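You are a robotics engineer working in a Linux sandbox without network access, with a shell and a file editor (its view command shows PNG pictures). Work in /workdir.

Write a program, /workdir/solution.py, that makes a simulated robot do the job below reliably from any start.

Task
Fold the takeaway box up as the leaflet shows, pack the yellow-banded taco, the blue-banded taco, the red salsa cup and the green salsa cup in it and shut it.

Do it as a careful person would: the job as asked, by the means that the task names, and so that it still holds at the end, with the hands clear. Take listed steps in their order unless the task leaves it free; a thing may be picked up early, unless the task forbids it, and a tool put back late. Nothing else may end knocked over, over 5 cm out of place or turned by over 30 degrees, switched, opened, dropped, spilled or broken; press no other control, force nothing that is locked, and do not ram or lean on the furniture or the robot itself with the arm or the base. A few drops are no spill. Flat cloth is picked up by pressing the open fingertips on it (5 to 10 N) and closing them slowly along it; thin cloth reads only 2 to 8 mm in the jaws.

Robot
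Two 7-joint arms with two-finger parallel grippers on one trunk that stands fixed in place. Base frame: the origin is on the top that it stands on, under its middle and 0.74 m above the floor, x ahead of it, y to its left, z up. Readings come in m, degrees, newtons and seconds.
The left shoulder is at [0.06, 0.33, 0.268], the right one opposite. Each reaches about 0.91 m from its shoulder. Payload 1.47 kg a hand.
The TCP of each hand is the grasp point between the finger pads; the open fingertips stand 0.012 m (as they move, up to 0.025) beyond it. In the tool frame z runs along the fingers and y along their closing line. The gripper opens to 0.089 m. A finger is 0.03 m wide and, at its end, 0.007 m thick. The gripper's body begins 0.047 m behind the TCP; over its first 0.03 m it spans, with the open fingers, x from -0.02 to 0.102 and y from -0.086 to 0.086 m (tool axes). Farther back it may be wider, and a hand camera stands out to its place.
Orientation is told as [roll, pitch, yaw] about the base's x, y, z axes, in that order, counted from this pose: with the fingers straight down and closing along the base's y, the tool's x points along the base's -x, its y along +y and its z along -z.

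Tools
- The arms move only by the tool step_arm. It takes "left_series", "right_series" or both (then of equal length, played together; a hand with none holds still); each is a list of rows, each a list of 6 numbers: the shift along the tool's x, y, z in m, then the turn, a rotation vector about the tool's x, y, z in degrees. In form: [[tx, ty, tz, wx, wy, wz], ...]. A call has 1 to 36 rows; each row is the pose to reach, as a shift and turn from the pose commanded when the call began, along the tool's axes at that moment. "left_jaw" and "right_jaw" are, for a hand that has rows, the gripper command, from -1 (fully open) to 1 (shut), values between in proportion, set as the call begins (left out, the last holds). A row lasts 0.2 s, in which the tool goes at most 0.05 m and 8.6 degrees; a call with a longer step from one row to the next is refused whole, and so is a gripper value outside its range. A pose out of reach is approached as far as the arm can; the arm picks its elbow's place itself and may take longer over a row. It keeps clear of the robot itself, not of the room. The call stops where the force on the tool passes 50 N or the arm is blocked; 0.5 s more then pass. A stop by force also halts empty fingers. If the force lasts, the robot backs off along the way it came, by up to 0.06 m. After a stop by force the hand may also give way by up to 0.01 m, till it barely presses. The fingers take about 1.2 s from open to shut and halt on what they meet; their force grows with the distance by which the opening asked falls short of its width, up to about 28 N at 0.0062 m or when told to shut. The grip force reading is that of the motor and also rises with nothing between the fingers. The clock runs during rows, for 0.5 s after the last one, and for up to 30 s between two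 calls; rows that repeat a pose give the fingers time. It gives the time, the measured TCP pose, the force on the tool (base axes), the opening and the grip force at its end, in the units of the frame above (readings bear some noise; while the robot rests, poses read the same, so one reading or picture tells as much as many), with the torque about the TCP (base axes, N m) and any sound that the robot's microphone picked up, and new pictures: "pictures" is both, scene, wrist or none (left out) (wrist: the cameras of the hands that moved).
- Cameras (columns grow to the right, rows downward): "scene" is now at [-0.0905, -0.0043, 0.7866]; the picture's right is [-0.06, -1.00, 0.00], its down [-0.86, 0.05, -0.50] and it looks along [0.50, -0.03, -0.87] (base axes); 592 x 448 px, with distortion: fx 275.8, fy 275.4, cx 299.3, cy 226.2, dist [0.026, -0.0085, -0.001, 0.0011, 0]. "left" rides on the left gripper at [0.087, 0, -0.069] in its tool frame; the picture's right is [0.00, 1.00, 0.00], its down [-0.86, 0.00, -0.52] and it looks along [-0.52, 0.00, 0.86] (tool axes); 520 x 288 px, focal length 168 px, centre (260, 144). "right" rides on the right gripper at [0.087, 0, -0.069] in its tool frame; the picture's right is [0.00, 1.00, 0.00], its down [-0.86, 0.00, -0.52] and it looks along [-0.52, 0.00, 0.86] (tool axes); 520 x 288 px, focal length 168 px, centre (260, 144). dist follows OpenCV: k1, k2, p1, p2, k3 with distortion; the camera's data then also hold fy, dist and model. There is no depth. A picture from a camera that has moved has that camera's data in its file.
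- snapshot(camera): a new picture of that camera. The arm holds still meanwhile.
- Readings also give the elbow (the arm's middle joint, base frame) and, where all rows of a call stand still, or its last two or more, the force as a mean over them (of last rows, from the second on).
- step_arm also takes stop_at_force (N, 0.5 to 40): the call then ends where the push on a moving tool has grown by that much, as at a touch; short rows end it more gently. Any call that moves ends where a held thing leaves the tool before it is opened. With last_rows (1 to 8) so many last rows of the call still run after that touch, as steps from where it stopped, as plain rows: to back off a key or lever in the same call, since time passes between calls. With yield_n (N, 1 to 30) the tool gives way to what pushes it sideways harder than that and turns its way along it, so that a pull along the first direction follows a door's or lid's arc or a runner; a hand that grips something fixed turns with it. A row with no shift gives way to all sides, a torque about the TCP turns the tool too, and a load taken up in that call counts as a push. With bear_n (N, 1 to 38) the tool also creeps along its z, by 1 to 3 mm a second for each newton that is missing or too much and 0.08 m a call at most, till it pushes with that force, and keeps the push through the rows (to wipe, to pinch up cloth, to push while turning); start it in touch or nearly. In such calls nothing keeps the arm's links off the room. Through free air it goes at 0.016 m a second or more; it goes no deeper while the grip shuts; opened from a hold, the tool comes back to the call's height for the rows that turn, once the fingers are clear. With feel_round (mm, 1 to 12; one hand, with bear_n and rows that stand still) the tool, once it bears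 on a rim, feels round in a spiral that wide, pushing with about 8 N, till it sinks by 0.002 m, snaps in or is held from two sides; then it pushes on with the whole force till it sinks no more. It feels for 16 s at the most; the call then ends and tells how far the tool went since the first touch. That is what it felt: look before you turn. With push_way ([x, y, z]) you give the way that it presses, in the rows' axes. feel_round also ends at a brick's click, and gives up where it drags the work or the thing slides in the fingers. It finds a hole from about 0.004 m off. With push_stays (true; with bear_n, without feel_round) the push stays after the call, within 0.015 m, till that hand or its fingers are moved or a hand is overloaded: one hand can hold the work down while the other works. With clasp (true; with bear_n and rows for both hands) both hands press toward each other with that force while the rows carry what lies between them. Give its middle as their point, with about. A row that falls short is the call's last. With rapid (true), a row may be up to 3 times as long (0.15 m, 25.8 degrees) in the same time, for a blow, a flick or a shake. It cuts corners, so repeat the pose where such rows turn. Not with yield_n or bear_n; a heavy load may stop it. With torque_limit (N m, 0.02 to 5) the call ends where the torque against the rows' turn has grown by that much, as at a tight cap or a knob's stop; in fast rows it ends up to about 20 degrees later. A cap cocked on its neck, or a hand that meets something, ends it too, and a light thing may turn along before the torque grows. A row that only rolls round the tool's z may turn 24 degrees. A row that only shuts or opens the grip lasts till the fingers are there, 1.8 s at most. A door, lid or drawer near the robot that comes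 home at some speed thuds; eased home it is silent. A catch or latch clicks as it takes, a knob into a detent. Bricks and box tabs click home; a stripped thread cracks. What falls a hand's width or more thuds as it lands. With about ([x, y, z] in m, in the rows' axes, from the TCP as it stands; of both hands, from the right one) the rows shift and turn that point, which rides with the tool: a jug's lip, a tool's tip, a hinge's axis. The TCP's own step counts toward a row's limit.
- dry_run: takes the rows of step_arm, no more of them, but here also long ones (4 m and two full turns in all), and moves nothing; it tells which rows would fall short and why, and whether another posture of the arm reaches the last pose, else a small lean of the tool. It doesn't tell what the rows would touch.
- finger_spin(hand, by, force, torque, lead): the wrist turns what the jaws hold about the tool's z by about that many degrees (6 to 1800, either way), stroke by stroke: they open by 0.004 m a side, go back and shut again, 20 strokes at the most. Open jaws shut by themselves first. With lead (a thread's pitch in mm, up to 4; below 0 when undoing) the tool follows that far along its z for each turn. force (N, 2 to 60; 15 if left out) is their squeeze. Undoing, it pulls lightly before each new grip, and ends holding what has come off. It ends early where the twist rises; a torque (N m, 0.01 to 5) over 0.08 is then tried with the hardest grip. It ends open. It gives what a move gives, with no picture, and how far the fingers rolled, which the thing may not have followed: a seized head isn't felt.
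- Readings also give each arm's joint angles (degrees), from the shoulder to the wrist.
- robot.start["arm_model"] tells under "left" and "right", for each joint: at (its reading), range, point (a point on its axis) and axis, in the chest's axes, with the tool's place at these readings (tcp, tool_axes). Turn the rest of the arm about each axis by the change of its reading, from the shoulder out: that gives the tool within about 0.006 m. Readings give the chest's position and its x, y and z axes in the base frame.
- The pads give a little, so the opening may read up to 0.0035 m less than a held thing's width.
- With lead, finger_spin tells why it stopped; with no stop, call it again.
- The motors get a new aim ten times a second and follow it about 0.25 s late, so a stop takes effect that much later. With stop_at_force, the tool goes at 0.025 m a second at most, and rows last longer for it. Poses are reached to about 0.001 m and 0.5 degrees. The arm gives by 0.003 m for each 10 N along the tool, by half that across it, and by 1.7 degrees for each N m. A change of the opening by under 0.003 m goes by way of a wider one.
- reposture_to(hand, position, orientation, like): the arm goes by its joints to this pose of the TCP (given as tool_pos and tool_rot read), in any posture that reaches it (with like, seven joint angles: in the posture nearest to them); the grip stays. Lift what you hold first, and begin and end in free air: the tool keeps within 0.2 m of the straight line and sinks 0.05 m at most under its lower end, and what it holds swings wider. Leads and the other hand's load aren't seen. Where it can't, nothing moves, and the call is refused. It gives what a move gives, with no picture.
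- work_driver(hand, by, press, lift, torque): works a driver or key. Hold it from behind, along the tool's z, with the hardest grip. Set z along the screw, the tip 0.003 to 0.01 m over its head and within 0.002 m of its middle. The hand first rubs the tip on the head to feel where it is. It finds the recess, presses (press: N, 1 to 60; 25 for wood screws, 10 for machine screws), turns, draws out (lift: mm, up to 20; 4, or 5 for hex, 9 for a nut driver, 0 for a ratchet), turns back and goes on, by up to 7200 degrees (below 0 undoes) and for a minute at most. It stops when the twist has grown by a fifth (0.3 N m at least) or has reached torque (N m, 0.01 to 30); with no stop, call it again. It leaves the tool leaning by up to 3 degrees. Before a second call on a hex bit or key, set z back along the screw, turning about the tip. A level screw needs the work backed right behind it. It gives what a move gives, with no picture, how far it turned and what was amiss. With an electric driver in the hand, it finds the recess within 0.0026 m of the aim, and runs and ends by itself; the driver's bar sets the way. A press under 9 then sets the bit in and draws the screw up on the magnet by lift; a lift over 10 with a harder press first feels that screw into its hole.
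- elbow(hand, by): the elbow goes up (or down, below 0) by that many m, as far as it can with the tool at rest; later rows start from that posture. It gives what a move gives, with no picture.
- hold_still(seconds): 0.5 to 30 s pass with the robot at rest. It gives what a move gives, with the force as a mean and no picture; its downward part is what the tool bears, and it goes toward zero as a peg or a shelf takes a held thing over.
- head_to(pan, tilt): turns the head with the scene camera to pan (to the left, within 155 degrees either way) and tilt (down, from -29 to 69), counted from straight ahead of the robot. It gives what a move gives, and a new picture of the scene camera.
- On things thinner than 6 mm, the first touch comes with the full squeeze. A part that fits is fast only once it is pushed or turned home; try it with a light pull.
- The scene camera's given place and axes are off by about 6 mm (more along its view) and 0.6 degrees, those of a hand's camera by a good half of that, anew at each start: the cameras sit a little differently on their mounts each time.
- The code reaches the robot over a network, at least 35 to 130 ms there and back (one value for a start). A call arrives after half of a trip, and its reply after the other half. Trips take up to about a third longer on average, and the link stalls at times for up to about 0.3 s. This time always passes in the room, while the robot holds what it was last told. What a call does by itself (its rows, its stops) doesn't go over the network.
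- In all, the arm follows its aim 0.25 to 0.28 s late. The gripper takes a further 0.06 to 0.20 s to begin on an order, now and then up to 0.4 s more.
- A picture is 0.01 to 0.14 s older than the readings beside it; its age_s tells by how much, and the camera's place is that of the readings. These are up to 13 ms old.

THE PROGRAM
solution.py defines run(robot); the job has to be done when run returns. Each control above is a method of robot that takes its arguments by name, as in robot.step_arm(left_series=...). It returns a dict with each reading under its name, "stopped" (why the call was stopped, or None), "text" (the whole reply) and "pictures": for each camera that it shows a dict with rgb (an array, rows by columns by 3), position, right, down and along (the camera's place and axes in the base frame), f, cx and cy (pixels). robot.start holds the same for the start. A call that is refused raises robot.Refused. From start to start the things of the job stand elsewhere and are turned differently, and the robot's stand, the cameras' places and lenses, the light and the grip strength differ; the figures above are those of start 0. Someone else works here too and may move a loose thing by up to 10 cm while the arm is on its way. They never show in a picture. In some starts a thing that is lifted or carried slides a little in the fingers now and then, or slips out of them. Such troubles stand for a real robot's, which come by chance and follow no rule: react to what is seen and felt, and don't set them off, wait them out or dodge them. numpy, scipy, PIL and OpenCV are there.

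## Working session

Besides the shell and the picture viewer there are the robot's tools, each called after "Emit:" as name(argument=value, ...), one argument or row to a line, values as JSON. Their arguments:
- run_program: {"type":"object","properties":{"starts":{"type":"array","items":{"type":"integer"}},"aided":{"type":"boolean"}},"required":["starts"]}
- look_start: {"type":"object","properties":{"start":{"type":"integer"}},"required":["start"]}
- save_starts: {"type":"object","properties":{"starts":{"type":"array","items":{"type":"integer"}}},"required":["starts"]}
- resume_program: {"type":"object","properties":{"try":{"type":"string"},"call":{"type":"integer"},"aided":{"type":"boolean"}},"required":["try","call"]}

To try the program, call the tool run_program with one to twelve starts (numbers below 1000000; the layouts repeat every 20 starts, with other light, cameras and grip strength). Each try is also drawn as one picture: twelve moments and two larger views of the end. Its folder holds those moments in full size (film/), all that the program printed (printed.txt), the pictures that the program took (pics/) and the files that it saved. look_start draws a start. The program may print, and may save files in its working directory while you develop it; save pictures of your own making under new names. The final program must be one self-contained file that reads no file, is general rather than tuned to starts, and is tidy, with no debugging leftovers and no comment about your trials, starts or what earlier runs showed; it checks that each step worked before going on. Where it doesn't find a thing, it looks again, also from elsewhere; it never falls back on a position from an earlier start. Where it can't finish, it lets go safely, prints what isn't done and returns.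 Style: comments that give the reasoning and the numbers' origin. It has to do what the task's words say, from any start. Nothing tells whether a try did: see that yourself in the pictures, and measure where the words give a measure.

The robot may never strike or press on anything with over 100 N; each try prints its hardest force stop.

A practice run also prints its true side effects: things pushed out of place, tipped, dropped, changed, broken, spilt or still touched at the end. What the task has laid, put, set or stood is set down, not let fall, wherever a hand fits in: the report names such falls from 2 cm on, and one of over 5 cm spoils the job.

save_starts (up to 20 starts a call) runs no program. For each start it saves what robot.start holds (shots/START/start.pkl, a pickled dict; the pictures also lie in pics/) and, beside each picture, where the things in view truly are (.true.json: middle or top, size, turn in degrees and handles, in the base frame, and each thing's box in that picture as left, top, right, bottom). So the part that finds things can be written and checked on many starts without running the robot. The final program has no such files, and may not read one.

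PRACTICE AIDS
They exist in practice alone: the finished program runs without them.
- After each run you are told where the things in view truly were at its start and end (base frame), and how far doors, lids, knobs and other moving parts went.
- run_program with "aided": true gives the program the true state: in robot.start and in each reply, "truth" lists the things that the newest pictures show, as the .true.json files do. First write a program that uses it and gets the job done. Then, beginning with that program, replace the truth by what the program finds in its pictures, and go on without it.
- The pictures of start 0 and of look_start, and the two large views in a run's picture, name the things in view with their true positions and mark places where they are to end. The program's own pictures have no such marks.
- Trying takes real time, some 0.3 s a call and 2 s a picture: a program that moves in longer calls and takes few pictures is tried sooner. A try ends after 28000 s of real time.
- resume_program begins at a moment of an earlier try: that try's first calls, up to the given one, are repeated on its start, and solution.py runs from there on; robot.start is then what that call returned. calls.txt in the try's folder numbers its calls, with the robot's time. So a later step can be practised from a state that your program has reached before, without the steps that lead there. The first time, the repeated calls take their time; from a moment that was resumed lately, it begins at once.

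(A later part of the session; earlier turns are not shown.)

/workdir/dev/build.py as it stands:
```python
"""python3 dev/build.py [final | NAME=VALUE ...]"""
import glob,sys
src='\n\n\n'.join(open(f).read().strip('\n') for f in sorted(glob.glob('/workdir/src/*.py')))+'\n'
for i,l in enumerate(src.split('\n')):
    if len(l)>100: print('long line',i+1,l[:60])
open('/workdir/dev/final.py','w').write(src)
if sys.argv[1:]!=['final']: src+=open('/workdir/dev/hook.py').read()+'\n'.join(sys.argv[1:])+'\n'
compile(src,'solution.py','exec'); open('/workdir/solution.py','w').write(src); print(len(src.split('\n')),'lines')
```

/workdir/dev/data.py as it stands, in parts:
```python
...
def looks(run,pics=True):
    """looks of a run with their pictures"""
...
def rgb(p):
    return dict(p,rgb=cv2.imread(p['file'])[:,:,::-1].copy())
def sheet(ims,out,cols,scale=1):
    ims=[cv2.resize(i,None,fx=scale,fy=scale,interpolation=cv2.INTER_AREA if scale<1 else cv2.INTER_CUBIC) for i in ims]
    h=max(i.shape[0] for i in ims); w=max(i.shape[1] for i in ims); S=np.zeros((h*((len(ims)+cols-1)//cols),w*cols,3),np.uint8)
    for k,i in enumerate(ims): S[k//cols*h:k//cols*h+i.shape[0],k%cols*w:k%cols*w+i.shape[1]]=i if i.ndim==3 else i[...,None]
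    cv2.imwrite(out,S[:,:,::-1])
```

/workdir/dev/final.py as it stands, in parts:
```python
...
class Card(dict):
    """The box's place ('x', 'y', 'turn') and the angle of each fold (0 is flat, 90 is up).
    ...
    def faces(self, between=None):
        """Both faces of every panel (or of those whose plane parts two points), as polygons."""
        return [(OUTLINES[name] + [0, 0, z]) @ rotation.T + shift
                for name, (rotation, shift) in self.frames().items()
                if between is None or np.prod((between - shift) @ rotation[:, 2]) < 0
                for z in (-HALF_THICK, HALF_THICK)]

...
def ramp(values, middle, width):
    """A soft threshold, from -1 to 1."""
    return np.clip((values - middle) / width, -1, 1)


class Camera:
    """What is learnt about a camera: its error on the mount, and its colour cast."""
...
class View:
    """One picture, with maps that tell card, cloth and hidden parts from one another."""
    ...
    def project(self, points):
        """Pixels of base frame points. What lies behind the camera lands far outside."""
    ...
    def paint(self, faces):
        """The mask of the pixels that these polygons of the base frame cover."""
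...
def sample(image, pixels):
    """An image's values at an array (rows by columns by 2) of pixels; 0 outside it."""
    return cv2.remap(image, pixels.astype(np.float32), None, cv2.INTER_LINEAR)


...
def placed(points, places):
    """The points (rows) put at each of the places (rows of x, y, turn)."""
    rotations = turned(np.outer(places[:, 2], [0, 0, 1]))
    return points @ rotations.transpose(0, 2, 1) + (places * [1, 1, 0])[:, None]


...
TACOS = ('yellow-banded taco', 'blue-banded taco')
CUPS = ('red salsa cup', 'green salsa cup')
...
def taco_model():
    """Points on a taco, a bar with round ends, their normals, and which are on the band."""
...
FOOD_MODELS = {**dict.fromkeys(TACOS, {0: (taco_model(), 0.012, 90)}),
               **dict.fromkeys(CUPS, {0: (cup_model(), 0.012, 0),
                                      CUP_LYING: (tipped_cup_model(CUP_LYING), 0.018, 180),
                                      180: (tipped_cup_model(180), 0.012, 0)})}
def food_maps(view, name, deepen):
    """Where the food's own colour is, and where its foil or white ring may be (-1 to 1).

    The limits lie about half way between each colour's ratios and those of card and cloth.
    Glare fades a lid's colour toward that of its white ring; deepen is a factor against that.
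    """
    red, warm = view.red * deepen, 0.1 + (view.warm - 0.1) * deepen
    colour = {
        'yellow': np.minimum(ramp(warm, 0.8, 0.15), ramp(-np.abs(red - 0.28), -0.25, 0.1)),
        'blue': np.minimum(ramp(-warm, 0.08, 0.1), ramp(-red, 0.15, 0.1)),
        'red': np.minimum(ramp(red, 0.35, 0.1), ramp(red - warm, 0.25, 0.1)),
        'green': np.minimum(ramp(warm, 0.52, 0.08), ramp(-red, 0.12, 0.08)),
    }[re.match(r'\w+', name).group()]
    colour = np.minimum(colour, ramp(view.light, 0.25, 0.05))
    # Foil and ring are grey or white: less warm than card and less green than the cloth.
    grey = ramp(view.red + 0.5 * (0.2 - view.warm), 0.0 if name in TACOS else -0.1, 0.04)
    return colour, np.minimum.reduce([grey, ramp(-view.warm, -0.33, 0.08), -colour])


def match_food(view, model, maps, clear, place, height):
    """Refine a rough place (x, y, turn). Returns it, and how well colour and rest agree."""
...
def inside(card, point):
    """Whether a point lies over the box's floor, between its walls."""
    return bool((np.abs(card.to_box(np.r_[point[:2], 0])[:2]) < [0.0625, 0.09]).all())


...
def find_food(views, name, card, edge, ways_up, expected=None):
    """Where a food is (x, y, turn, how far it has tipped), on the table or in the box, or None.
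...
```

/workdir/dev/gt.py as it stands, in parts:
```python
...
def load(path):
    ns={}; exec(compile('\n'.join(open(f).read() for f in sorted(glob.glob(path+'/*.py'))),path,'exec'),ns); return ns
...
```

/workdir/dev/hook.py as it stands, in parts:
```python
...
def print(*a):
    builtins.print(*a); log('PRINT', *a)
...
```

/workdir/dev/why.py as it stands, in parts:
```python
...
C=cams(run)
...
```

View /tmp/a.png

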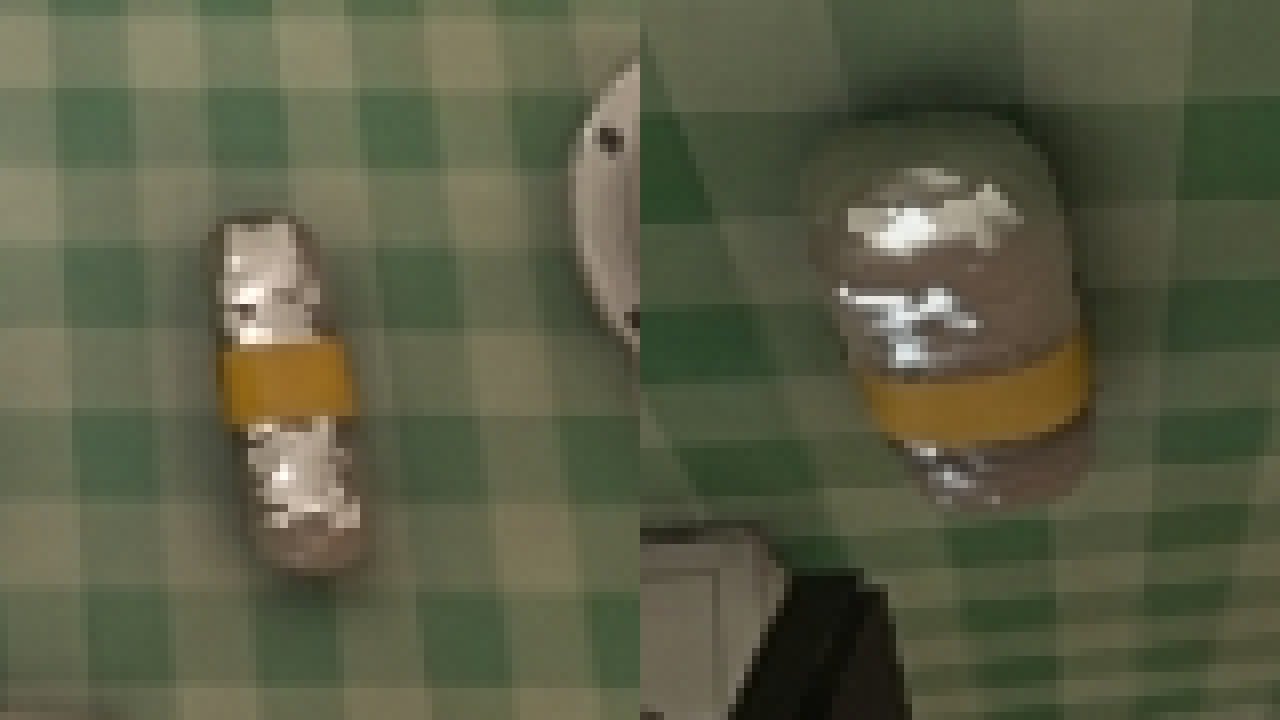

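```bash
cd /workdir; cat dev/tt.py; cat dev/lib.py | head -60; cat dev/data.py; cat dev/hook.py; cat dev/exp_drop.py; ls runs | wc -l; df -h . | tail -1
```

```text
"""taco regression over saved close looks"""
import sys; sys.path.insert(0,'/workdir/dev')
from lib import *
from multiprocessing import Pool
cv2.setNumThreads(1)
def one(run):
    out=[]; n=0; rng=np.random.default_rng(1); errs=[]
    for l in looks(run):
        if not l['kind'].startswith(('_sight','close_in','put_in','push_tacos')): continue
        T={t['name']:t for t in l['truth']}
        (c,p),=l['pics'].items(); cam=Camera(0,0); cam.error,cam.cast=l['cams'][c]; V=[View(cam,rgb(p))]
        for name in TACOS:
            t=T.get(name)
            if t is None or np.linalg.norm(V[0].place[:2]-t['centre'][:2])>.17: continue
            c0=np.array(t['centre'])
            cases=[(name,c0,1)]+[(name,c0+np.r_[rng.uniform(.015,.1)*heading(a),0],0) for a in (t['yaw'],t['yaw']+180,*rng.uniform(0,360,2))]+[(TACOS[1-TACOS.index(name)],c0,0)]
            for nm,exp,right in cases:
                r=find_food(V,nm,Card(l['card']),l['edge'],[0],exp); n+=1; u=T.get(nm)
                if r is None:
                    if right and name not in l['packed'] and name not in l['food']: out.append(f"{l['t']} {nm[:3]} MISSED")
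                elif u is None or np.linalg.norm(r[:2]-u['centre'][:2])>.006 or abs(wrapped(r[2]-u['yaw'],180))>6:
                    r0=find_food(V,nm,Card(l['card']),l['edge'],[0])
                    if r0 is None or np.abs(r0-r).max()>1e-6: out.append(f"{l['t']} {nm[:3]} right{right} {r.round(3)} true {u and u['centre']} {u and u['yaw']} without {None if r0 is None else r0.round(3)}")
    return run,n,out
if __name__=='__main__':
    R=[r for g in sys.argv[1:] for r in sorted(glob.glob(f'/workdir/runs/{g}*'))]
    for run,n,out in Pool(2).imap(one,R):
        print(run.split('/')[-1],n,len(out)); print(*['   '+o+'\n' for o in out[:4]],end='',flush=True)
import sys,time; sys.path.insert(0,'/workdir/dev')
from data import *
exec(compile(open('/workdir/dev/final.py').read(),'final','exec'))
import pickle,glob,json,os,numpy as np,cv2
def stream(f):
    out=[]
    with open(f,'rb') as fh:
        while True:
            try: out.append(pickle.load(fh))
            except EOFError: return out
def looks(run,pics=True):
    """looks of a run with their pictures"""
    d=run if '/' in run else f'/workdir/runs/{run}'
    L=stream(d+'/looks.pkl')
    if not pics: return L
    J=[(f,json.load(open(f))) for f in sorted(glob.glob(d+'/pics/*.json')) if 'true' not in f]
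    out=[]; used=set()
    for l in L:
        ok=True
        for c,p in l['pics'].items():
            m=[f for f,j in J if c in os.path.basename(f) and f not in used and np.abs(np.array(j['position'])-p['position']).max()<6e-5 and abs(j.get('age_s',0)-p.get('age_s',0))<1e-3]
            if not m: ok=False; break
            used.add(m[0]); p['file']=m[0].replace('.json','.png')
        if ok: out.append(l)
    return out
def rgb(p):
    return dict(p,rgb=cv2.imread(p['file'])[:,:,::-1].copy())
def sheet(ims,out,cols,scale=1):
    ims=[cv2.resize(i,None,fx=scale,fy=scale,interpolation=cv2.INTER_AREA if scale<1 else cv2.INTER_CUBIC) for i in ims]
    h=max(i.shape[0] for i in ims); w=max(i.shape[1] for i in ims); S=np.zeros((h*((len(ims)+cols-1)//cols),w*cols,3),np.uint8)
    for k,i in enumerate(ims): S[k//cols*h:k//cols*h+i.shape[0],k%cols*w:k%cols*w+i.shape[1]]=i if i.ndim==3 else i[...,None]
    cv2.imwrite(out,S[:,:,::-1])


# ======================================================================= development hooks
import pickle, sys, time, glob, copy, builtins
STOP_AFTER = None
_log = open('log.txt', 'w'); _looks = open('looks.pkl', 'wb'); _states = open('state.pkl', 'wb')
def log(*a):
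    builtins.print(*[str(np.round(x, 4).tolist()).replace(' ', '') if isinstance(x, np.ndarray) else (round(x, 4) if isinstance(x, float) else x) for x in a], file=_log, flush=True)
def print(*a):
    builtins.print(*a); log('PRINT', *a)
TN = {'front wall': 'front', 'back wall': 'back', 'lid': 'lid', 'tuck flap': 'tuck'}
for _t, _h in (('right', 'left'), ('left', 'right')):
    TN.update({f'{_t} {k}': f'{_h} {v}' for k, v in {'front ear': 'front ear', 'back ear': 'back ear', 'outer wall': 'outer', 'wall top': 'rim', 'inner wall': 'inner', 'lid wing': 'wing'}.items()})
def short(k): return ''.join(w[0] for w in k.split()).upper() if ' ' in k else k
def true_card(T):
    c = {}
    if 'takeaway box' in T:
        t = T['takeaway box']; c['x'], c['y'] = t['centre'][:2]; c['turn'] = t['yaw'] - 90
    pv = [np.array(T[n]['pivot']) for n in ('right outer wall', 'left outer wall') if n in T]
    if len(pv) == 2:
        d = pv[0] - pv[1]; c['turn'] = math.degrees(math.atan2(-d[0], d[1]))
        if 'x' not in c: c['x'], c['y'] = (pv[0] + pv[1])[:2] / 2
    for n, t in T.items():
        if n in TN: c[TN[n]] = t['now']
    return c
class Spy:
    def __init__(s, robot):
        s.r = robot; s.start = robot.start; s.Refused = robot.Refused; s.T = {}; s.n = 0
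    def __getattr__(s, name):
        f = getattr(s.r, name)
        def call(**kw):
            r = f(**kw); s.n += 1
            if name not in ('snapshot', 'dry_run'): s.T = {}
            for t in r.get('truth') or []: s.T[t['name'].replace('takeaway box ', '')] = t
            extra = [l for l in r.get('text', '').split('\n') if l and not l.startswith(('t:', 'left_', 'right_', 'chest', 'head', 'left joints', 'right joints', 'stops so far'))]
            if name in ('step_arm', 'reposture_to', 'hold_still') and extra or name == 'dry_run' and 'fall short' in r['text']: log('   !!', name, str(extra)[:230])
            return r
        return call
def where():
    f = sys._getframe(2); pre = ''
    while f.f_code.co_name in ('go', '_go', '_drop', 'travel', 'feel_to', 'jaws', 'steer', 'swing', '<lambda>', 'look', '_look', 'sight', 'confirm'):
        pre = pre or {'travel': 'T', 'feel_to': 'F', 'jaws': 'J'}.get(f.f_code.co_name, ''); f = f.f_back
    return f'{f.f_code.co_name}:{f.f_lineno - f.f_code.co_firstlineno}{pre}'
def state(h):
    p = h.pose; tip = h.job.card.to_box(p[:3] + tool_axes(p)[:, 2] * finger_length(h.width))
    return f"{h.name[0].upper()}{np.round(tip * 1000).astype(int).tolist()} e{np.round(h.job.card.axes.T @ (p - h.aim)[:3] * 1000).astype(int).tolist()} F{np.round(h.force).astype(int).tolist()} w{h.width * 1000:.1f} g{h.grip:.0f}".replace(', ', ',')
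def patch():
    global review, see_to, box_moved, route, survey
    go0, look0, review0, see0, moved0, route0, sight0, survey0 = Hand.go, Job.look, review, see_to, box_moved, route, Job.sight, survey
    def _go(s, *a, **kw):
        w = where()
        try: return go0(s, *a, **kw)
        finally:
            log(f'  {w} t{s.job.reply["t"]:.0f}', state(s), state(s.other) if np.linalg.norm(s.other.force) > 3 else '')
            if any(k in w for k in globals().get('WATCH', ())):
                s.job.look(); log('      joints', *[np.round(q.reading('joint angles')).astype(int) for q in s.job.hands.values()]); c = true_card(s.job.robot.T); log('      truth', {short(k): round(v) for k, v in c.items() if k in FOLDS and abs(v) > 1}, trace(s.job))
    def _look(s, *c):
        v = look0(s, *c)
        pickle.dump(dict(kind=where(), t=s.reply['t'], card=dict(s.card), edge=s.edge, food=dict(s.food), packed=dict(s.packed), tabs=dict(s.tabs), worked=list(s.worked), truth=list(s.robot.T.values()), cams={k: (c.error.copy(), c.cast.copy()) for k, c in s.cameras.items()},
                         pics={n: {k: x for k, x in w.picture.items() if k != 'rgb'} for n, w in zip(c or s.cameras, v)}), _looks); _looks.flush()
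        return v
    def compare(job, tag):
        c = true_card(job.robot.T); k = job.card
        e = [round(float(k[q] - c[q]) * f, 1) for q, f in (('x', 1000), ('y', 1000), ('turn', 1)) if q in c]
        log(tag, f't{job.reply["t"]} at[{k["x"]:.3f},{k["y"]:.3f},{k["turn"]:.0f}] err{e} fit{getattr(job, "agreed", 0):.2f}'.replace(', ', ','), *[f'{short(q)}={k[q]:.0f}' + (f'/{c[q]:.0f}' if q in c and abs(c[q] - k[q]) > 3.5 else '') for q in FOLDS if abs(k[q]) > 5 or abs(c.get(q, 0)) > 5])
    def food(job):
        o = []
        for n in TACOS + CUPS:
            t = job.robot.T.get(n); p = job.food.get(n)
            if n in job.packed and t: o.append(f'{n[:3]}IN{np.round(job.card.to_box(np.array(t["centre"])) * 1000).astype(int).tolist()}y{wrapped(t["yaw"] - job.card["turn"], 180):.0f}t{t["tilt"]}')
            elif t and inside(job.card, np.array(t['centre'])): o.append(f'{n[:3]}LOOSE{np.round(job.card.to_box(np.array(t["centre"])) * 1000).astype(int).tolist()}y{wrapped(t["yaw"] - job.card["turn"], 180):.0f}t{t["tilt"]}' + ('?' if p is None else f'seen{np.round((p[:2] - t["centre"][:2]) * 1000).astype(int).tolist()}/{p[3]:.0f}'))
            elif t and p is not None: o.append(f'{n[:3]}{np.round((p[:2] - t["centre"][:2]) * 1000).astype(int).tolist()}' + (f'y{wrapped(p[2] - t["yaw"], 180):.0f}' if n in TACOS else '') + (f'LYING{p[2]:.0f}' if p[3] else '') + (f't{t["tilt"]}' if t['tilt'] else ''))
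            elif n not in job.packed: o.append(f'{n[:3]}{"?" if p is None else "+"}')
        return ' '.join(o).replace(', ', ',')
    refit0 = Job.refit
    def _refit(s, views):
        c, a = refit0(s, views); s.agreed = a; return c, a
    def _review(h):
        review0(h); compare(h.job, 'REVIEW')
        log('  joints', *[np.round(q.reading('joint angles')).astype(int) for q in h.job.hands.values()])
        if len(h.job.locked) == 2: log('FOOD', food(h.job))
    def _survey(job):
        survey0(job); compare(job, 'SURVEY'); log('FOOD', food(job), 'edge', job.edge)
    def _moved(h):
        r = moved0(h)
        if r: compare(h.job, 'MOVED')
        return r
    def _sight(s, h, n, *a):
        p = sight0(s, h, n, *a); t = s.robot.T.get(n)
        log('SIGHT', n[:3], None if p is None else (np.round(p, 3) if not t else np.round(np.r_[(p[:2] - t['centre'][:2]) * 1000, wrapped(p[2] - t['yaw'], 180) if n in TACOS else p[2], p[3], t['tilt']])))
        return p
    def _route(room, a, b, **kw):
        p = route0(room, a, b, **kw); P = [a] + p
        g = min(room.gaps(np.linspace(u, v, 6)).min() for u, v in zip(P, P[1:]))
        if g < min(.008, room.gaps(np.array([a, b])).min() - .003): log('TIGHT', round(g, 3), room.gaps(np.array([a, b])))
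        return p
    def _see(job, what, done, step):
        if getattr(job, 'skip_to', what) != what: return
        job.__dict__.pop('skip_to', None)
        pickle.dump(dict(what=what, t=job.reply['t'], pos=job.left.pose[:3], card=dict(job.card), keep={k: copy.deepcopy(getattr(job, k)) for k in ('tabs', 'edge', 'food', 'packed')}, cams={k: (c.error, c.cast) for k, c in job.cameras.items()}, aims={k: h.aim for k, h in job.hands.items()}), _states); _states.flush()
        log('====', what, f't{job.reply["t"]} cpu{time.process_time():.0f} real{time.time() - T0:.0f}')
        see0(job, what, done, step)
        if what == STOP_AFTER: raise SystemExit
    Hand.go, Job.look, review, see_to, box_moved, route, Job.sight, Job.refit, survey = _go, _look, _review, _see, _moved, _route, _sight, _refit, _survey
    global go_over
    over0 = go_over
    def _over(h, n):
        g = over0(h, n); log('GRASP', n[:3], np.round(h.job.food[n], 3), np.round(g, 3)); return g
    go_over = _over
    init0 = Job.__init__
    def _init(s, robot):
        init0(s, robot)
        if robot.start['t'] > 1:
            best = None
            for f in sorted(glob.glob(f'/workdir/runs/{globals().get("STATE", "*")}/state.pkl')):
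                with open(f, 'rb') as fh, contextlib.suppress(EOFError):
                    while True:
                        l = pickle.load(fh); d = abs(l['t'] - robot.start['t']) + 100 * np.linalg.norm(l['pos'] - s.left.pose[:3])
                        if best is None or d < best[0] - 1e-6: best = (d, l, f)
            d, l, f = best; log('RESTORE', f, d, l['what']); s.skip_to = globals().get('SKIP_TO', l['what']); s.card = s.seen_card = Card(l['card']); s.__dict__.update(l['keep']); s.food = {k: np.r_[p, 0][:4] for k, p in s.food.items()}
            for k, (e, c) in l['cams'].items(): s.cameras[k].error, s.cameras[k].cast = e, c
            for k, h in s.hands.items(): h.aim = l['aims'][k]
            if 'AFTER_RESTORE' in globals(): AFTER_RESTORE(s)
            else: review(s.left)
    Job.__init__ = _init
def trace(job):
    T = job.robot.T; o = []; F = lambda p: np.round(job.card.to_box(np.array(p)) * 1000).astype(int).tolist()
    if 'takeaway box' in T: o.append(f"box{F(T['takeaway box']['centre'])}")
    if 'tuck flap' in T and T['tuck flap']['now'] > 10:
        t = T['tuck flap']; p = np.array(t['pivot']); d = unit(np.array(t['handles'][0]) - p); o.append(f"crease{F(p)[::2]} edge{F(p + d * .0515)[::2]}")
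    return ' '.join(o)
patch(); run0 = run; T0 = time.time()
def run(robot):
    with contextlib.suppress(SystemExit): run0(Spy(robot))
    log('END', f'cpu{time.process_time():.0f} real{time.time() - T0:.0f}')
_g = Hand.go; DONE = set(); RNG = []
def _drop(s, path, *a, **kw):
    f = sys._getframe(1)
    if f.f_code.co_name == 'put_in' and len(path) == 3:
        if not RNG: RNG.append(np.random.default_rng(int(abs(s.job.robot.start['left_tool_pos'][0]) * 1e4))); RNG.append([(TACOS + CUPS)[i] for i in (RNG[0].integers(2), 2 + RNG[0].integers(2))])
        name = f.f_locals['name']
        if name in RNG[1] and name not in DONE:
            DONE.add(name); share = RNG[0].uniform(.45, .9)
            _g(s, [path[0], path[1], path[1] + (path[2] - path[1]) * share], pace=.03)
            w = s.width; _g(s, s.aim, w + .006, rest=2); _g(s, s.aim, w - .002, rest=3)
            log('DROP', name[:3], s.job.card.to_box(s.aim[:3])); raise Upset('TEST slip')
    return _g(s, path, *a, **kw)
Hand.go = _drop
176
/dev/vda        252G  5.8G   76G   8% /
```

```bash
cd /workdir; cat > dev/ys.py <<'E'
"""statistics of the yellow band's and the card's colour ratios"""
import sys; sys.path.insert(0,'/workdir/dev')
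from lib import *
from multiprocessing import Pool
cv2.setNumThreads(1)
def one(run):
    if not os.path.exists(run+'/looks.pkl'): return run,[]
    out=[]
    try: L=looks(run)
    except Exception: return run,[]
    for l in L[::2]:
        T={t['name']:t for t in l['truth']}
        if 'cams' not in l or l.get('edge') is None: continue
        for c,p in l['pics'].items():
            cam=Camera(0,0); cam.error,cam.cast=l['cams'][c]; V=View(cam,rgb(p))
            for nm in TACOS+CUPS:
                t=T.get(nm)
                if t is None or t['tilt']>10: continue
                top=np.r_[t['centre'][:2],t['centre'][2]+.014]
                px=V.project(top[None])[0]
                if not ((px>4)&(px<V.size-5)).all(): continue
                x,y=px.round().astype(int)
                out.append((nm[0],c,float(np.median(V.red[y-1:y+2,x-1:x+2])),float(np.median(V.warm[y-1:y+2,x-1:x+2])),float(V.light[y,x]),inside(Card(l['card']),top),np.linalg.norm(V.place-top)))
            m=cv2.erode(V.paint(Card(l['card']).faces()),np.ones((7,7)))>0
            m&=(V.card>.5)&(V.light>.25)
            if m.sum()>500 and not l['packed']: out.append(('c',c,*np.percentile(V.warm[m],[50,95,99.5]),0,0))
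    return run,out
if __name__=='__main__':
    R=[r for g in sys.argv[1:] for r in sorted(glob.glob(f'/workdir/runs/{g}*'))]
    pickle.dump(dict(Pool(2).map(one,R)),open('/tmp/ys.pkl','wb'))
E
ls runs | cut -c1-3 | sort | uniq -c | awk '$1>3{printf "%s:%s ",$2,$1}'; echo; time python3 dev/ys.py 07 08 09
```

```text
067:4 073:12 082:12 088:12 089:12 091:12 092:12 099:6 
real	1m24.959s
user	2m16.176s
sys	0m8.373s
```

```bash
cd /workdir; python3 - <<'E'
import pickle,numpy as np
D=pickle.load(open('/tmp/ys.pkl','rb'))
for nm in 'ybrg':
  rows=[]
  for run,o in D.items():
    for c in ('scene','left','right'):
        a=np.array([r[2:5] for r in o if r[0]==nm and r[1]==c])
        if nm=='y': a=a[a[:,1]>.6] if len(a) else a
        if nm=='b': a=a[(a[:,0]<-.15)&(a[:,1]<0)] if len(a) else a
        if nm=='r': a=a[(a[:,0]>.33)] if len(a) else a
        if nm=='g': a=a[(a[:,0]<-.05)&(a[:,1]>.4)] if len(a) else a
        if len(a)>2: rows.append((run.split('/')[-1],c,*np.median(a,0).round(2),len(a)))
  A=np.array([r[2:4] for r in rows]); print(nm,len(rows),'red',np.percentile(A[:,0],[0,5,25,50,75,95,100]).round(2),'warm',np.percentile(A[:,1],[0,5,25,50,75,95,100]).round(2))
  if nm=='y':
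    for r in sorted(rows,key=lambda r:r[3])[:10]: print('   ',r[0],r[1],*[float(x) for x in r[2:]])
a=np.array([r[2:5] for o in D.values() for r in o if r[0]=='c']); print('card warm median/95/99.5:',*[np.percentile(a[:,i],[50,90,99,100]).round(2) for i in range(3)])
E
```

```text
y 207 red [0.24 0.26 0.27 0.28 0.29 0.3  0.32] warm [0.8  1.13 1.27 1.35 1.41 1.48 1.65]
    099_start1000 right 0.31 0.8 1.31 8.0
    090_start220 right 0.32 0.83 0.44 7.0
    099_start1000 left 0.3 0.91 0.99 3.0
    099_start1000 scene 0.32 1.0 1.17 31.0
    073_start11 left 0.26 1.04 1.56 9.0
    091_start319 scene 0.3 1.04 1.18 13.0
    088_start2 scene 0.26 1.06 1.38 12.0
    082_start12 scene 0.27 1.07 1.3 12.0
    089_start210 left 0.27 1.07 1.47 14.0
    089_start212 scene 0.28 1.08 1.31 13.0
b 193 red [-0.56 -0.54 -0.52 -0.49 -0.47 -0.41 -0.31] warm [-0.39 -0.38 -0.37 -0.36 -0.34 -0.31 -0.21]
r 207 red [0.35 0.44 0.62 0.89 1.29 1.41 1.46] warm [0.04 0.07 0.11 0.28 0.5  0.7  0.82]
g 168 red [-0.35 -0.32 -0.3  -0.24 -0.17 -0.13 -0.1 ] warm [0.4  0.43 0.52 0.84 1.13 1.26 1.32]
card warm median/95/99.5: [0.36 0.54 0.61 1.15] [0.43 0.63 0.7  1.65] [0.52 0.71 1.33 1.71]
```

```bash
cd /workdir; cat > dev/yt.py <<'E'
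"""yellow taco regression over all saved looks, per picture, for several thresholds"""
import sys; sys.path.insert(0,'/workdir/dev')
from data import *
from multiprocessing import Pool
cv2.setNumThreads(1)
src=open('/workdir/dev/final.py').read(); import re
M={}
for th in ('0.8, 0.15','0.68, 0.1','0.6, 0.08'):
    M[th]={}; exec(compile(re.sub(r"'yellow': np.minimum\(ramp\(warm, [^)]*\)",f"'yellow': np.minimum(ramp(warm, {th})",src),'f','exec'),M[th])
def one(run):
    if not os.path.exists(run+'/looks.pkl'): return run,[]
    out=[]; S=M['0.8, 0.15']; name=S['TACOS'][0]
    for l in looks(run)[::2]:
        T={t['name']:t for t in l['truth']}
        if 'cams' not in l or l.get('edge') is None: continue
        for c,p in l['pics'].items():
            cam=S['Camera'](0,0); cam.error,cam.cast=l['cams'][c]; V=[S['View'](cam,rgb(p))]; t=T.get(name); row=[]
            for th,m in M.items():
                r=m['find_food'](V,name,m['Card'](l['card']),l['edge'],[0])
                row.append(-1 if r is None else 9 if t is None else float(np.linalg.norm(r[:2]-t['centre'][:2])))
            out.append((p['file'],name in l['packed'],*row))
    return run,out
if __name__=='__main__':
    R=[r for g in sys.argv[1:] for r in sorted(glob.glob(f'/workdir/runs/{g}*'))]
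    D=[o for _,out in Pool(2).map(one,R,1) for o in out]; pickle.dump(D,open('/tmp/yt.pkl','wb'))
    for k,th in enumerate(M):
        e=np.array([o[2+k] for o in D]); print(th,'none',(e<0).sum(),'good',((e>=0)&(e<.015)).sum(),'false',(e>=.015).sum(),'median',np.median(e[e>=0]).round(4))
        print(*[f'   {o[0][14:]} {o[1]} {o[2+k]:.3f}\n' for o in D if o[2+k]>=.015][:8],end='')
E
time python3 dev/yt.py 089 090 091 099
```

```text
0.8, 0.15 none 1397 good 382 false 24 median 0.003
   089_start203/pics/368_right.png False 0.036
    089_start204/pics/355_right.png False 0.044
    089_start209/pics/367_right.png False 0.039
    089_start210/pics/452_right.png False 0.037
    089_start212/pics/360_right.png False 0.044
    089_start216/pics/355_right.png False 0.040
    089_start225/pics/392_right.png False 0.037
    089_start225/pics/231_scene.png True 0.272
0.68, 0.1 none 1060 good 707 false 36 median 0.003
   089_start203/pics/344_right.png False 0.392
    089_start203/pics/368_right.png False 0.036
    089_start204/pics/355_right.png False 0.044
    089_start209/pics/367_right.png False 0.039
    089_start210/pics/452_right.png False 0.038
    089_start212/pics/360_right.png False 0.045
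    089_start215/pics/435_scene.png True 0.075
    089_start215/pics/464_scene.png True 0.145
0.6, 0.08 none 974 good 792 false 37 median 0.003
   089_start203/pics/368_right.png False 0.037
    089_start204/pics/355_right.png False 0.044
    089_start209/pics/367_right.png False 0.039
    089_start210/pics/452_right.png False 0.038
    089_start212/pics/360_right.png False 0.046
    089_start215/pics/476_scene.png True 0.148
    089_start215/pics/371_scene.png True 0.338
    089_start216/pics/355_right.png False 0.041
real	7m15.897s
user	12m19.777s
sys	1m25.654s
```

```bash
cd /workdir; python3 - <<'E'
import pickle,numpy as np,collections
D=pickle.load(open('/tmp/yt.pkl','rb'))
for o in D:
    if any(e>=.015 and not (.03<e<.06 and 'scene' not in o[0]) for e in o[2:]): print(o[0][14:],o[1],np.round(o[2:],3))
for cam in('scene','left','right'):
    for pk in (False,True):
        a=np.array([o[2:] for o in D if cam in o[0] and o[1]==pk]); print(cam,pk,len(a),((a>=0)&(a<.015)).sum(0))
E
```

```text
089_start203/pics/344_right.png False [-1.     0.392 -1.   ]
089_start215/pics/435_scene.png True [-1.     0.075 -1.   ]
089_start215/pics/464_scene.png True [-1.     0.145 -1.   ]
089_start215/pics/476_scene.png True [-1.    -1.     0.148]
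089_start215/pics/371_scene.png True [-1.     0.338  0.338]
089_start216/pics/331_right.png False [-1.     0.443 -1.   ]
089_start225/pics/231_scene.png True [0.272 0.272 0.272]
089_start226/pics/372_right.png False [-1.     0.431 -1.   ]
091_start302/pics/007_scene.png True [-1.    -1.     0.275]
091_start306/pics/371_scene.png False [-1.    -1.     0.253]
091_start306/pics/383_scene.png True [-1.    -1.     0.135]
091_start306/pics/401_scene.png True [-1.    -1.     0.134]
091_start306/pics/450_scene.png True [-1.    -1.     0.151]
091_start308/pics/007_scene.png True [0.314 0.314 0.314]
091_start309/pics/007_scene.png True [-1.    -1.     0.303]
091_start310/pics/343_scene.png True [-1  9  9]
091_start319/pics/286_scene.png True [-1.    -1.     0.305]
099_start402/pics/381_scene.png False [0.016 0.016 0.016]
099_start404/pics/453_left.png True [0.015 0.015 0.014]
099_start408/pics/415_right.png False [0.06 0.06 0.06]
099_start408/pics/467_scene.png True [-1.     0.065 -1.   ]
099_start408/pics/468_left.png True [-1.     0.021  0.02 ]
099_start408/pics/524_left.png True [0.018 0.018 0.018]
099_start408/pics/575_left.png True [-1.    0.02  0.02]
099_start408/pics/619_left.png True [0.019 0.021 0.019]
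099_start412/pics/007_scene.png True [-1.    0.31  0.31]
scene False 416 [112 320 381]
scene True 290 [0 0 0]
left False 232 [5 6 6]
left True 348 [ 92 163 175]
right False 234 [50 51 55]
right True 283 [123 167 175]
```

```bash
cd /workdir; cat > /tmp/f.py <<'E'
import sys; sys.path.insert(0,'/workdir/dev')
from yt import *
ims=[]
for f,th in (('089_start203/pics/344_right','0.68, 0.1'),('089_start216/pics/331_right','0.68, 0.1'),('089_start226/pics/372_right','0.68, 0.1'),('091_start306/pics/371_scene','0.6, 0.08'),('089_start215/pics/435_scene','0.68, 0.1'),('089_start215/pics/464_scene','0.68, 0.1'),('091_start306/pics/383_scene','0.6, 0.08'),('099_start408/pics/467_scene','0.68, 0.1')):
    m=M[th]
    for l in looks(f.split('/')[0])[::2]:
        for c,p in l['pics'].items():
            if f in p['file']:
                cam=m['Camera'](0,0); cam.error,cam.cast=l['cams'][c]; V=m['View'](cam,rgb(p)); name=m['TACOS'][0]
                r=m['find_food']([V],name,m['Card'](l['card']),l['edge'],[0])
                if r is None: continue
                maps=m['food_maps'](V,name,1)
                sc=m['match_food'](V,m['FOOD_MODELS'][name][0],maps,np.ones(V.red.shape,np.float32),r[:3],0)[1]
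                x,y=V.project(np.r_[r[:2],.028][None])[0].round().astype(int); print(f,r.round(3),sc.round(2),V.red[y,x],V.warm[y,x])
                im=cv2.copyMakeBorder(V.picture['rgb'],40,40,40,40,0)[y:y+80,x:x+80].copy(); ims.append(im)
sheet(ims,'/tmp/a.png',4,4)
E
python3 /tmp/f.py
```

```text
089_start203/pics/344_right [ 0.434  0.098 -5.     0.   ] [0.39 0.61] 0.38130853 0.72961295
089_start216/pics/331_right [ 0.43   0.103 -4.     0.   ] [0.59 0.53] 0.38410416 0.75851786
089_start226/pics/372_right [ 0.378  0.024 -4.     0.   ] [0.45 0.58] 0.3491848 0.69841754
091_start306/pics/371_scene [ 0.368  0.064 61.     0.   ] [0.14 0.29] 0.36385974 0.96859765
089_start215/pics/435_scene [ 0.377 -0.084 -3.     0.   ] [-0.05  0.59] 0.39807785 0.84414953
089_start215/pics/464_scene [ 0.382  0.07  -2.     0.   ] [ 0.33 -0.12] 0.34122884 0.67319626
091_start306/pics/383_scene [ 0.367  0.063 57.     0.   ] [ 0.25 -0.14] 0.37727532 0.9704647
099_start408/pics/467_scene [ 0.406 -0.007 -6.     0.   ] [ 0.4  -0.07] 0.37571925 0.72547525
```

View /tmp/a.png

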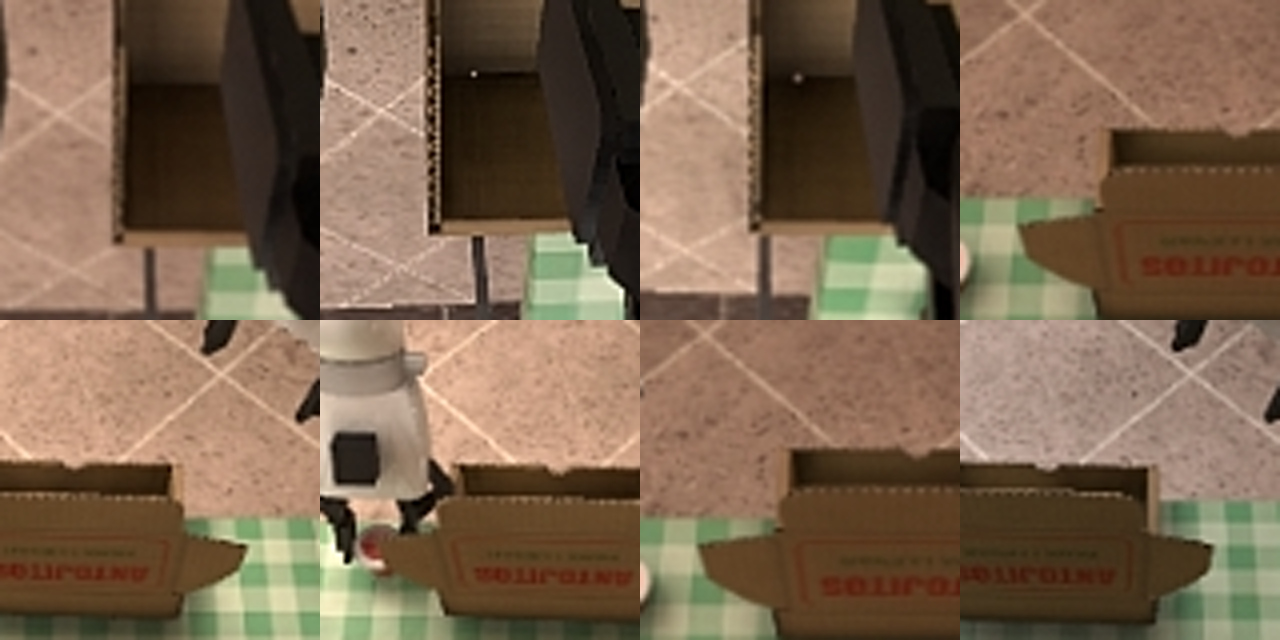

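```bash
cd /workdir; cat > /tmp/g.py <<'E'
import sys; sys.path.insert(0,'/workdir/dev')
from lib import *
from multiprocessing import Pool
cv2.setNumThreads(1)
LB=np.log([.2,.25,.3,.4,.5,.65,.8,1,1.3,1.7,9]); WB=np.arange(0,2.01,.02)
def one(run):
    H=np.zeros((2,len(LB)-1,len(WB)-1))
    if not os.path.exists(run+'/looks.pkl'): return H
    for l in looks(run)[::2]:
        T={t['name']:t for t in l['truth']}
        if 'cams' not in l or l.get('edge') is None: continue
        for c,p in l['pics'].items():
            if c=='scene' and l['packed']: continue
            cam=Camera(0,0); cam.error,cam.cast=l['cams'][c]; V=View(cam,rgb(p)); t=T.get(TACOS[0])
            near=np.zeros(V.red.shape,np.uint8)
            if t is not None:
                top=np.array(t['centre']); px=V.project(top[None])[0]; d=np.linalg.norm(V.place-top)
                if (np.abs(px)<2000).all(): cv2.circle(near,tuple(px.round().astype(int).tolist()),int(.06*V.focal[0]/d)+3,1,-1)
                pts,nn,band=taco_model(); P=placed(pts[np.abs(pts[:,0])<.006],np.array([[*top[:2],t['yaw']]]))[0]+[0,0,top[2]-.014]; P=P[P[:,2]>top[2]+.011]
                w=sample(np.dstack([V.red,V.warm,V.light]),V.project(P[None]))[0]
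                if t['tilt']<10 and np.median(w[:,1])>.66: H[0]+=np.histogram2d(np.log(w[:,2]+1e-6),w[:,1],[LB,WB])[0]
            m=(V.paint(Card(l['card']).faces())>0)&(near==0)&(np.abs(V.red-.28)<.25)
            if not l['packed']: H[1]+=np.histogram2d(np.log(V.light[m]),V.warm[m],[LB,WB])[0]
    return H
R=[r for g in ('089','090','091','099') for r in sorted(glob.glob(f'/workdir/runs/{g}*'))]
H=sum(Pool(2).map(one,R,1))
for i in range(len(LB)-1):
    q=lambda h,ps:[float(WB[np.searchsorted(np.cumsum(h),p*h.sum())].round(2)) for p in ps]
    print(f'light {np.exp(LB[i]):.2f}', 'band n',int(H[0,i].sum()),q(H[0,i],(.02,.1,.5)),' card n',int(H[1,i].sum()),q(H[1,i],(.5,.9,.99,.999)))
E
time python3 /tmp/g.py
```

```text
light 0.20 band n 15 [0.3, 0.3, 0.36]  card n 336925 [0.2, 0.4, 0.76, 0.94]
light 0.25 band n 34 [0.24, 0.44, 0.66]  card n 228562 [0.24, 0.56, 0.82, 0.98]
light 0.30 band n 53 [0.46, 0.5, 0.72]  card n 383461 [0.32, 0.66, 0.8, 0.92]
light 0.40 band n 85 [0.44, 0.58, 0.68]  card n 552609 [0.56, 0.66, 0.74, 0.82]
light 0.50 band n 549 [0.52, 0.58, 1.02]  card n 1776929 [0.5, 0.6, 0.66, 0.7]
light 0.65 band n 812 [0.48, 0.66, 1.14]  card n 2394501 [0.36, 0.48, 0.6, 0.64]
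light 0.80 band n 961 [0.36, 0.44, 0.8]  card n 11912973 [0.36, 0.38, 0.42, 0.46]
light 1.00 band n 8712 [0.52, 0.72, 1.06]  card n 10202807 [0.34, 0.36, 0.4, 0.44]
light 1.30 band n 19583 [0.74, 0.96, 1.26]  card n 914795 [0.32, 0.34, 0.36, 0.4]
light 1.70 band n 905 [0.76, 0.96, 1.26]  card n 10575 [0.14, 0.32, 0.34, 0.36]
real	0m24.856s
user	0m45.185s
sys	0m1.835s
```

```bash
cd /workdir; python3 - <<'E'
import sys; sys.path.insert(0,'dev'); from sub import sub
sub('20','''    Glare fades a lid's colour toward that of its white ring; deepen is a factor against that.
    """
    red, warm = view.red * deepen, 0.1 + (view.warm - 0.1) * deepen
    colour = {
        'yellow': np.minimum(ramp(warm, 0.8, 0.15), ramp(-np.abs(red - 0.28), -0.25, 0.1)),
''','''    Glare fades a lid's colour toward that of its white ring; deepen is a factor against that.
    """
    red, warm = view.red * deepen, 0.1 + (view.warm - 0.1) * deepen
    # ln(G/B) of the yellow band is 1.35, and 0.8 in glare. That of card is under 0.5, but up to
    # 0.95 in deep shade, where its light comes from other card.
    yellow = np.interp(view.light, [0.3, 0.9], [0.98, 0.62]).astype(np.float32)
    colour = {
        'yellow': np.minimum(ramp(warm, yellow, 0.1), ramp(-np.abs(red - 0.28), -0.25, 0.1)),
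''')
E
python3 dev/build.py final; cp solution.py dev/final.py
cat > dev/yt.py <<'E'
"""per-picture regression of find_food over saved looks: yt.py NAME RUNS"""
import sys; sys.path.insert(0,'/workdir/dev')
from lib import *
from multiprocessing import Pool
cv2.setNumThreads(1)
name=[n for n in TACOS+CUPS if n.startswith(sys.argv[1])][0]
def one(run):
    if not os.path.exists(run+'/looks.pkl'): return []
    out=[]
    for l in looks(run)[::2]:
        T={t['name']:t for t in l['truth']}
        if 'cams' not in l or l.get('edge') is None: continue
        for c,p in l['pics'].items():
            if c=='scene' and l['packed'] and name in l['packed']: continue
            cam=Camera(0,0); cam.error,cam.cast=l['cams'][c]; V=[View(cam,rgb(p))]; t=T.get(name)
            r=find_food(V,name,Card(l['card']),l['edge'],[0])
            out.append((p['file'],name in l['packed'],-1 if r is None else 9 if t is None else float(np.linalg.norm(r[:2]-t['centre'][:2])),l['kind']))
    return out
if __name__=='__main__':
    R=[r for g in sys.argv[2:] for r in sorted(glob.glob(f'/workdir/runs/{g}*'))]
    D=[o for out in Pool(2).map(one,R,1) for o in out]; pickle.dump(D,open(f'/tmp/yt_{name[:3]}.pkl','wb'))
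    for cam in('scene','left','right'):
        for pk in (False,True):
            a=np.array([o[2] for o in D if cam in o[0] and o[1]==pk]); print(cam,pk,len(a),((a>=0)&(a<.015)).sum())
    for o in D:
        if o[2]>=.015 and not o[3].startswith('box_moved') and not o[3].startswith('_moved'): print(o[0][14:],*o[1:])
E
for n in yel blu; do echo $n; python3 dev/yt.py $n 089 090 091 099; done
```

```text
2061 lines
yel
scene False 416 363
scene True 0 0
left False 232 6
left True 348 161
right False 234 55
right True 283 173
099_start408/pics/468_left.png True 0.01960617790700958 review:6
099_start408/pics/524_left.png True 0.017806936300827754 look_for:6
099_start408/pics/575_left.png True 0.01888368563276944 review:6
099_start408/pics/619_left.png True 0.019640703200412526 review:6
blu
scene False 452 322
scene True 0 0
left False 261 6
left True 319 149
right False 332 113
right True 185 109
089_start210/pics/444_right.png False 0.39366388251753426 _sight:1
099_start412/pics/007_scene.png False 0.26271052656394694 review:6
```

```bash
cd /workdir; for n in red gre; do echo $n; python3 dev/yt.py $n 089 090 091 099 | head -24; done; python3 - <<'E'
import pickle,numpy as np,collections
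for n in ('yel','blu','red','gre'):
    D=pickle.load(open(f'/tmp/yt_{n}.pkl','rb')); C=collections.defaultdict(list)
    for o in D:
        if 'scene' in o[0] and not o[1]: C[o[0].split('/')[3]].append(0<=o[2]<.015)
    print(n,[(k[4:],f'{sum(v)}/{len(v)}') for k,v in C.items() if np.mean(v)<.5])
E
python3 dev/why.py 089_start210 blu 444 | cut -c1-200
```

```text
red
scene False 507 399
scene True 0 0
left False 342 100
left True 238 104
right False 386 10
right True 131 84
gre
scene False 550 31
scene True 0 0
left False 435 116
left True 145 79
right False 405 6
right True 112 18
yel []
blu [('start215', '0/16'), ('start226', '0/16'), ('start231', '0/17'), ('start306', '0/15'), ('start311', '0/14'), ('start315', '0/16'), ('start317', '1/14')]
red [('start201', '1/18'), ('start311', '2/16'), ('start317', '2/16'), ('start319', '2/16'), ('start404', '0/17')]
gre [('start201', '0/19'), ('start203', '0/17'), ('start204', '0/16'), ('start209', '0/17'), ('start210', '0/19'), ('start212', '0/16'), ('start215', '0/19'), ('start216', '0/16'), ('start220', '0/17'), ('start225', '0/17'), ('start226', '0/19'), ('start231', '0/20'), ('start302', '0/18'), ('start305', '0/16'), ('start306', '0/18'), ('start308', '0/17'), ('start309', '0/17'), ('start310', '0/16'), ('start311', '0/17'), ('start315', '0/19'), ('start317', '0/17'), ('start319', '0/18'), ('start330', '0/17'), ('start350', '0/16'), ('start402', '0/20'), ('start403', '0/17'), ('start404', '0/24'), ('start408', '0/23'), ('start412', '0/17')]
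444 px 1493 at [500.  18.] ray z -0.657 pt [ 0.308 -0.521  0.027] area cm2 3.5 place [  0.314  -0.52  -74.   ] scores [0.4  0.78]
    red [-0.17 -0.17 -0.17 -0.2  -0.22 -0.2  -0.17] warm [-0.42 -0.42 -0.42 -0.42 -0.4  -0.39 -0.41] light 0.55 rgb [30. 38. 62.] cast [-0.02 -0.04]
444 px 71 at [239. 223.] ray z -0.374 pt [ 0.056 -0.226  0.027] area cm2 2.6 place [  0.055  -0.225 -24.   ] scores [0.49 0.63]
    red [ 0.18  0.15 -0.1  -0.49 -0.27  0.12  0.13] warm [ 0.17  0.14 -0.15 -0.35 -0.24  0.12  0.2 ] light 1.05 rgb [ 46.  82. 123.] cast [-0.02 -0.04]
444 FOUND [  0.31399922  -0.51974387 -74.           0.        ]
```

```bash
cd /workdir; cat > /tmp/h.py <<'E'
import sys; sys.path.insert(0,'/workdir/dev')
from lib import *
ims=[]; name=[n for n in TACOS+CUPS if n.startswith(sys.argv[1])][0]
for run in sys.argv[2:]:
    l=[l for l in looks(glob.glob(f'/workdir/runs/*start{run}')[-1]) if 'scene' in l['pics'] and l['edge'] and len(l['pics'])==3][3]
    t={t['name']:t for t in l['truth']}.get(name)
    if t is None: print(run,'hidden'); continue
    cam=Camera(0,0); cam.error,cam.cast=l['cams']['scene']; V=View(cam,rgb(l['pics']['scene']))
    x,y=V.project(np.r_[t['centre'][:2],.03][None])[0].round().astype(int); maps=food_maps(V,name,1)
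    pl,sc=match_food(V,FOOD_MODELS[name][0],maps,np.ones(V.red.shape,np.float32),[*t['centre'][:2],t['yaw']],0)
    print(run,np.round(t['centre'],2),'px',(maps[0][y-9:y+10,x-9:x+10]>0).sum(),sc.round(2),'red',V.red[y,x-8:x+9:2].round(2),'warm',V.warm[y,x-8:x+9:2].round(2))
    c=lambda m:np.dstack([((m[y-20:y+20,x-20:x+20]+1)*127).astype(np.uint8)]*3)
    ims.append(np.vstack([V.picture['rgb'][y-20:y+20,x-20:x+20],c(maps[0]),c(maps[1])]))
sheet(ims,'/tmp/a.png',10,4)
E
python3 /tmp/h.py gre 201 203 204 210 215 302 305 311 402 404 2>&1 | cut -c1-220
```

```text
201 [0.34 0.42 0.02] px 18 [-0.68  0.93] red [-0.03 -0.01 -0.02 -0.15 -0.16 -0.17 -0.16 -0.08  0.  ] warm [0.18 0.13 0.14 0.45 0.52 0.52 0.5  0.31 0.11]
203 [0.18 0.37 0.02] px 0 [-1.  1.] red [0.1  0.1  0.11 0.11 0.11 0.11 0.1  0.1  0.11] warm [0.13 0.13 0.13 0.13 0.13 0.13 0.13 0.14 0.14]
204 [0.18 0.45 0.02] px 0 [-1.  1.] red [0.12 0.12 0.12 0.13 0.14 0.14 0.14 0.13 0.13] warm [0.13 0.14 0.14 0.15 0.16 0.16 0.18 0.18 0.18]
210 [0.24 0.4  0.02] px 0 [-1.  1.] red [0.12 0.12 0.12 0.13 0.13 0.12 0.1  0.07 0.02] warm [0.13 0.14 0.14 0.15 0.15 0.16 0.18 0.16 0.16]
215 [0.25 0.26 0.02] px 2 [-1.    0.98] red [-0.03 -0.03 -0.03 -0.07 -0.09 -0.09 -0.06 -0.03 -0.05] warm [0.14 0.13 0.1  0.3  0.34 0.35 0.27 0.07 0.21]
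302 [0.19 0.23 0.02] px 0 [-1.    0.99] red [-0.1  -0.02 -0.08 -0.14 -0.15 -0.14 -0.05  0.01 -0.01] warm [0.2  0.12 0.28 0.38 0.4  0.4  0.26 0.13 0.23]
305 [0.31 0.48 0.02] px 9 [-0.94  0.89] red [-0.11 -0.05 -0.09 -0.15 -0.16 -0.15 -0.13 -0.06 -0.03] warm [0.24 0.1  0.26 0.45 0.46 0.45 0.4  0.14 0.11]
311 [0.2  0.21 0.02] px 0 [-1.    0.97] red [-0.01 -0.   -0.08 -0.11 -0.12 -0.12 -0.11 -0.02  0.01] warm [0.16 0.14 0.28 0.33 0.34 0.34 0.32 0.19 0.13]
402 [0.19 0.23 0.02] px 0 [-1.  1.] red [-0.07 -0.   -0.08 -0.12 -0.12 -0.12 -0.12 -0.04  0.02] warm [0.16 0.12 0.21 0.23 0.24 0.24 0.25 0.18 0.12]
404 [0.18 0.45 0.02] px 0 [-1.  1.] red [0.12 0.12 0.12 0.13 0.15 0.16 0.17 0.17 0.17] warm [0.1  0.1  0.11 0.12 0.14 0.15 0.19 0.2  0.2 ]
```

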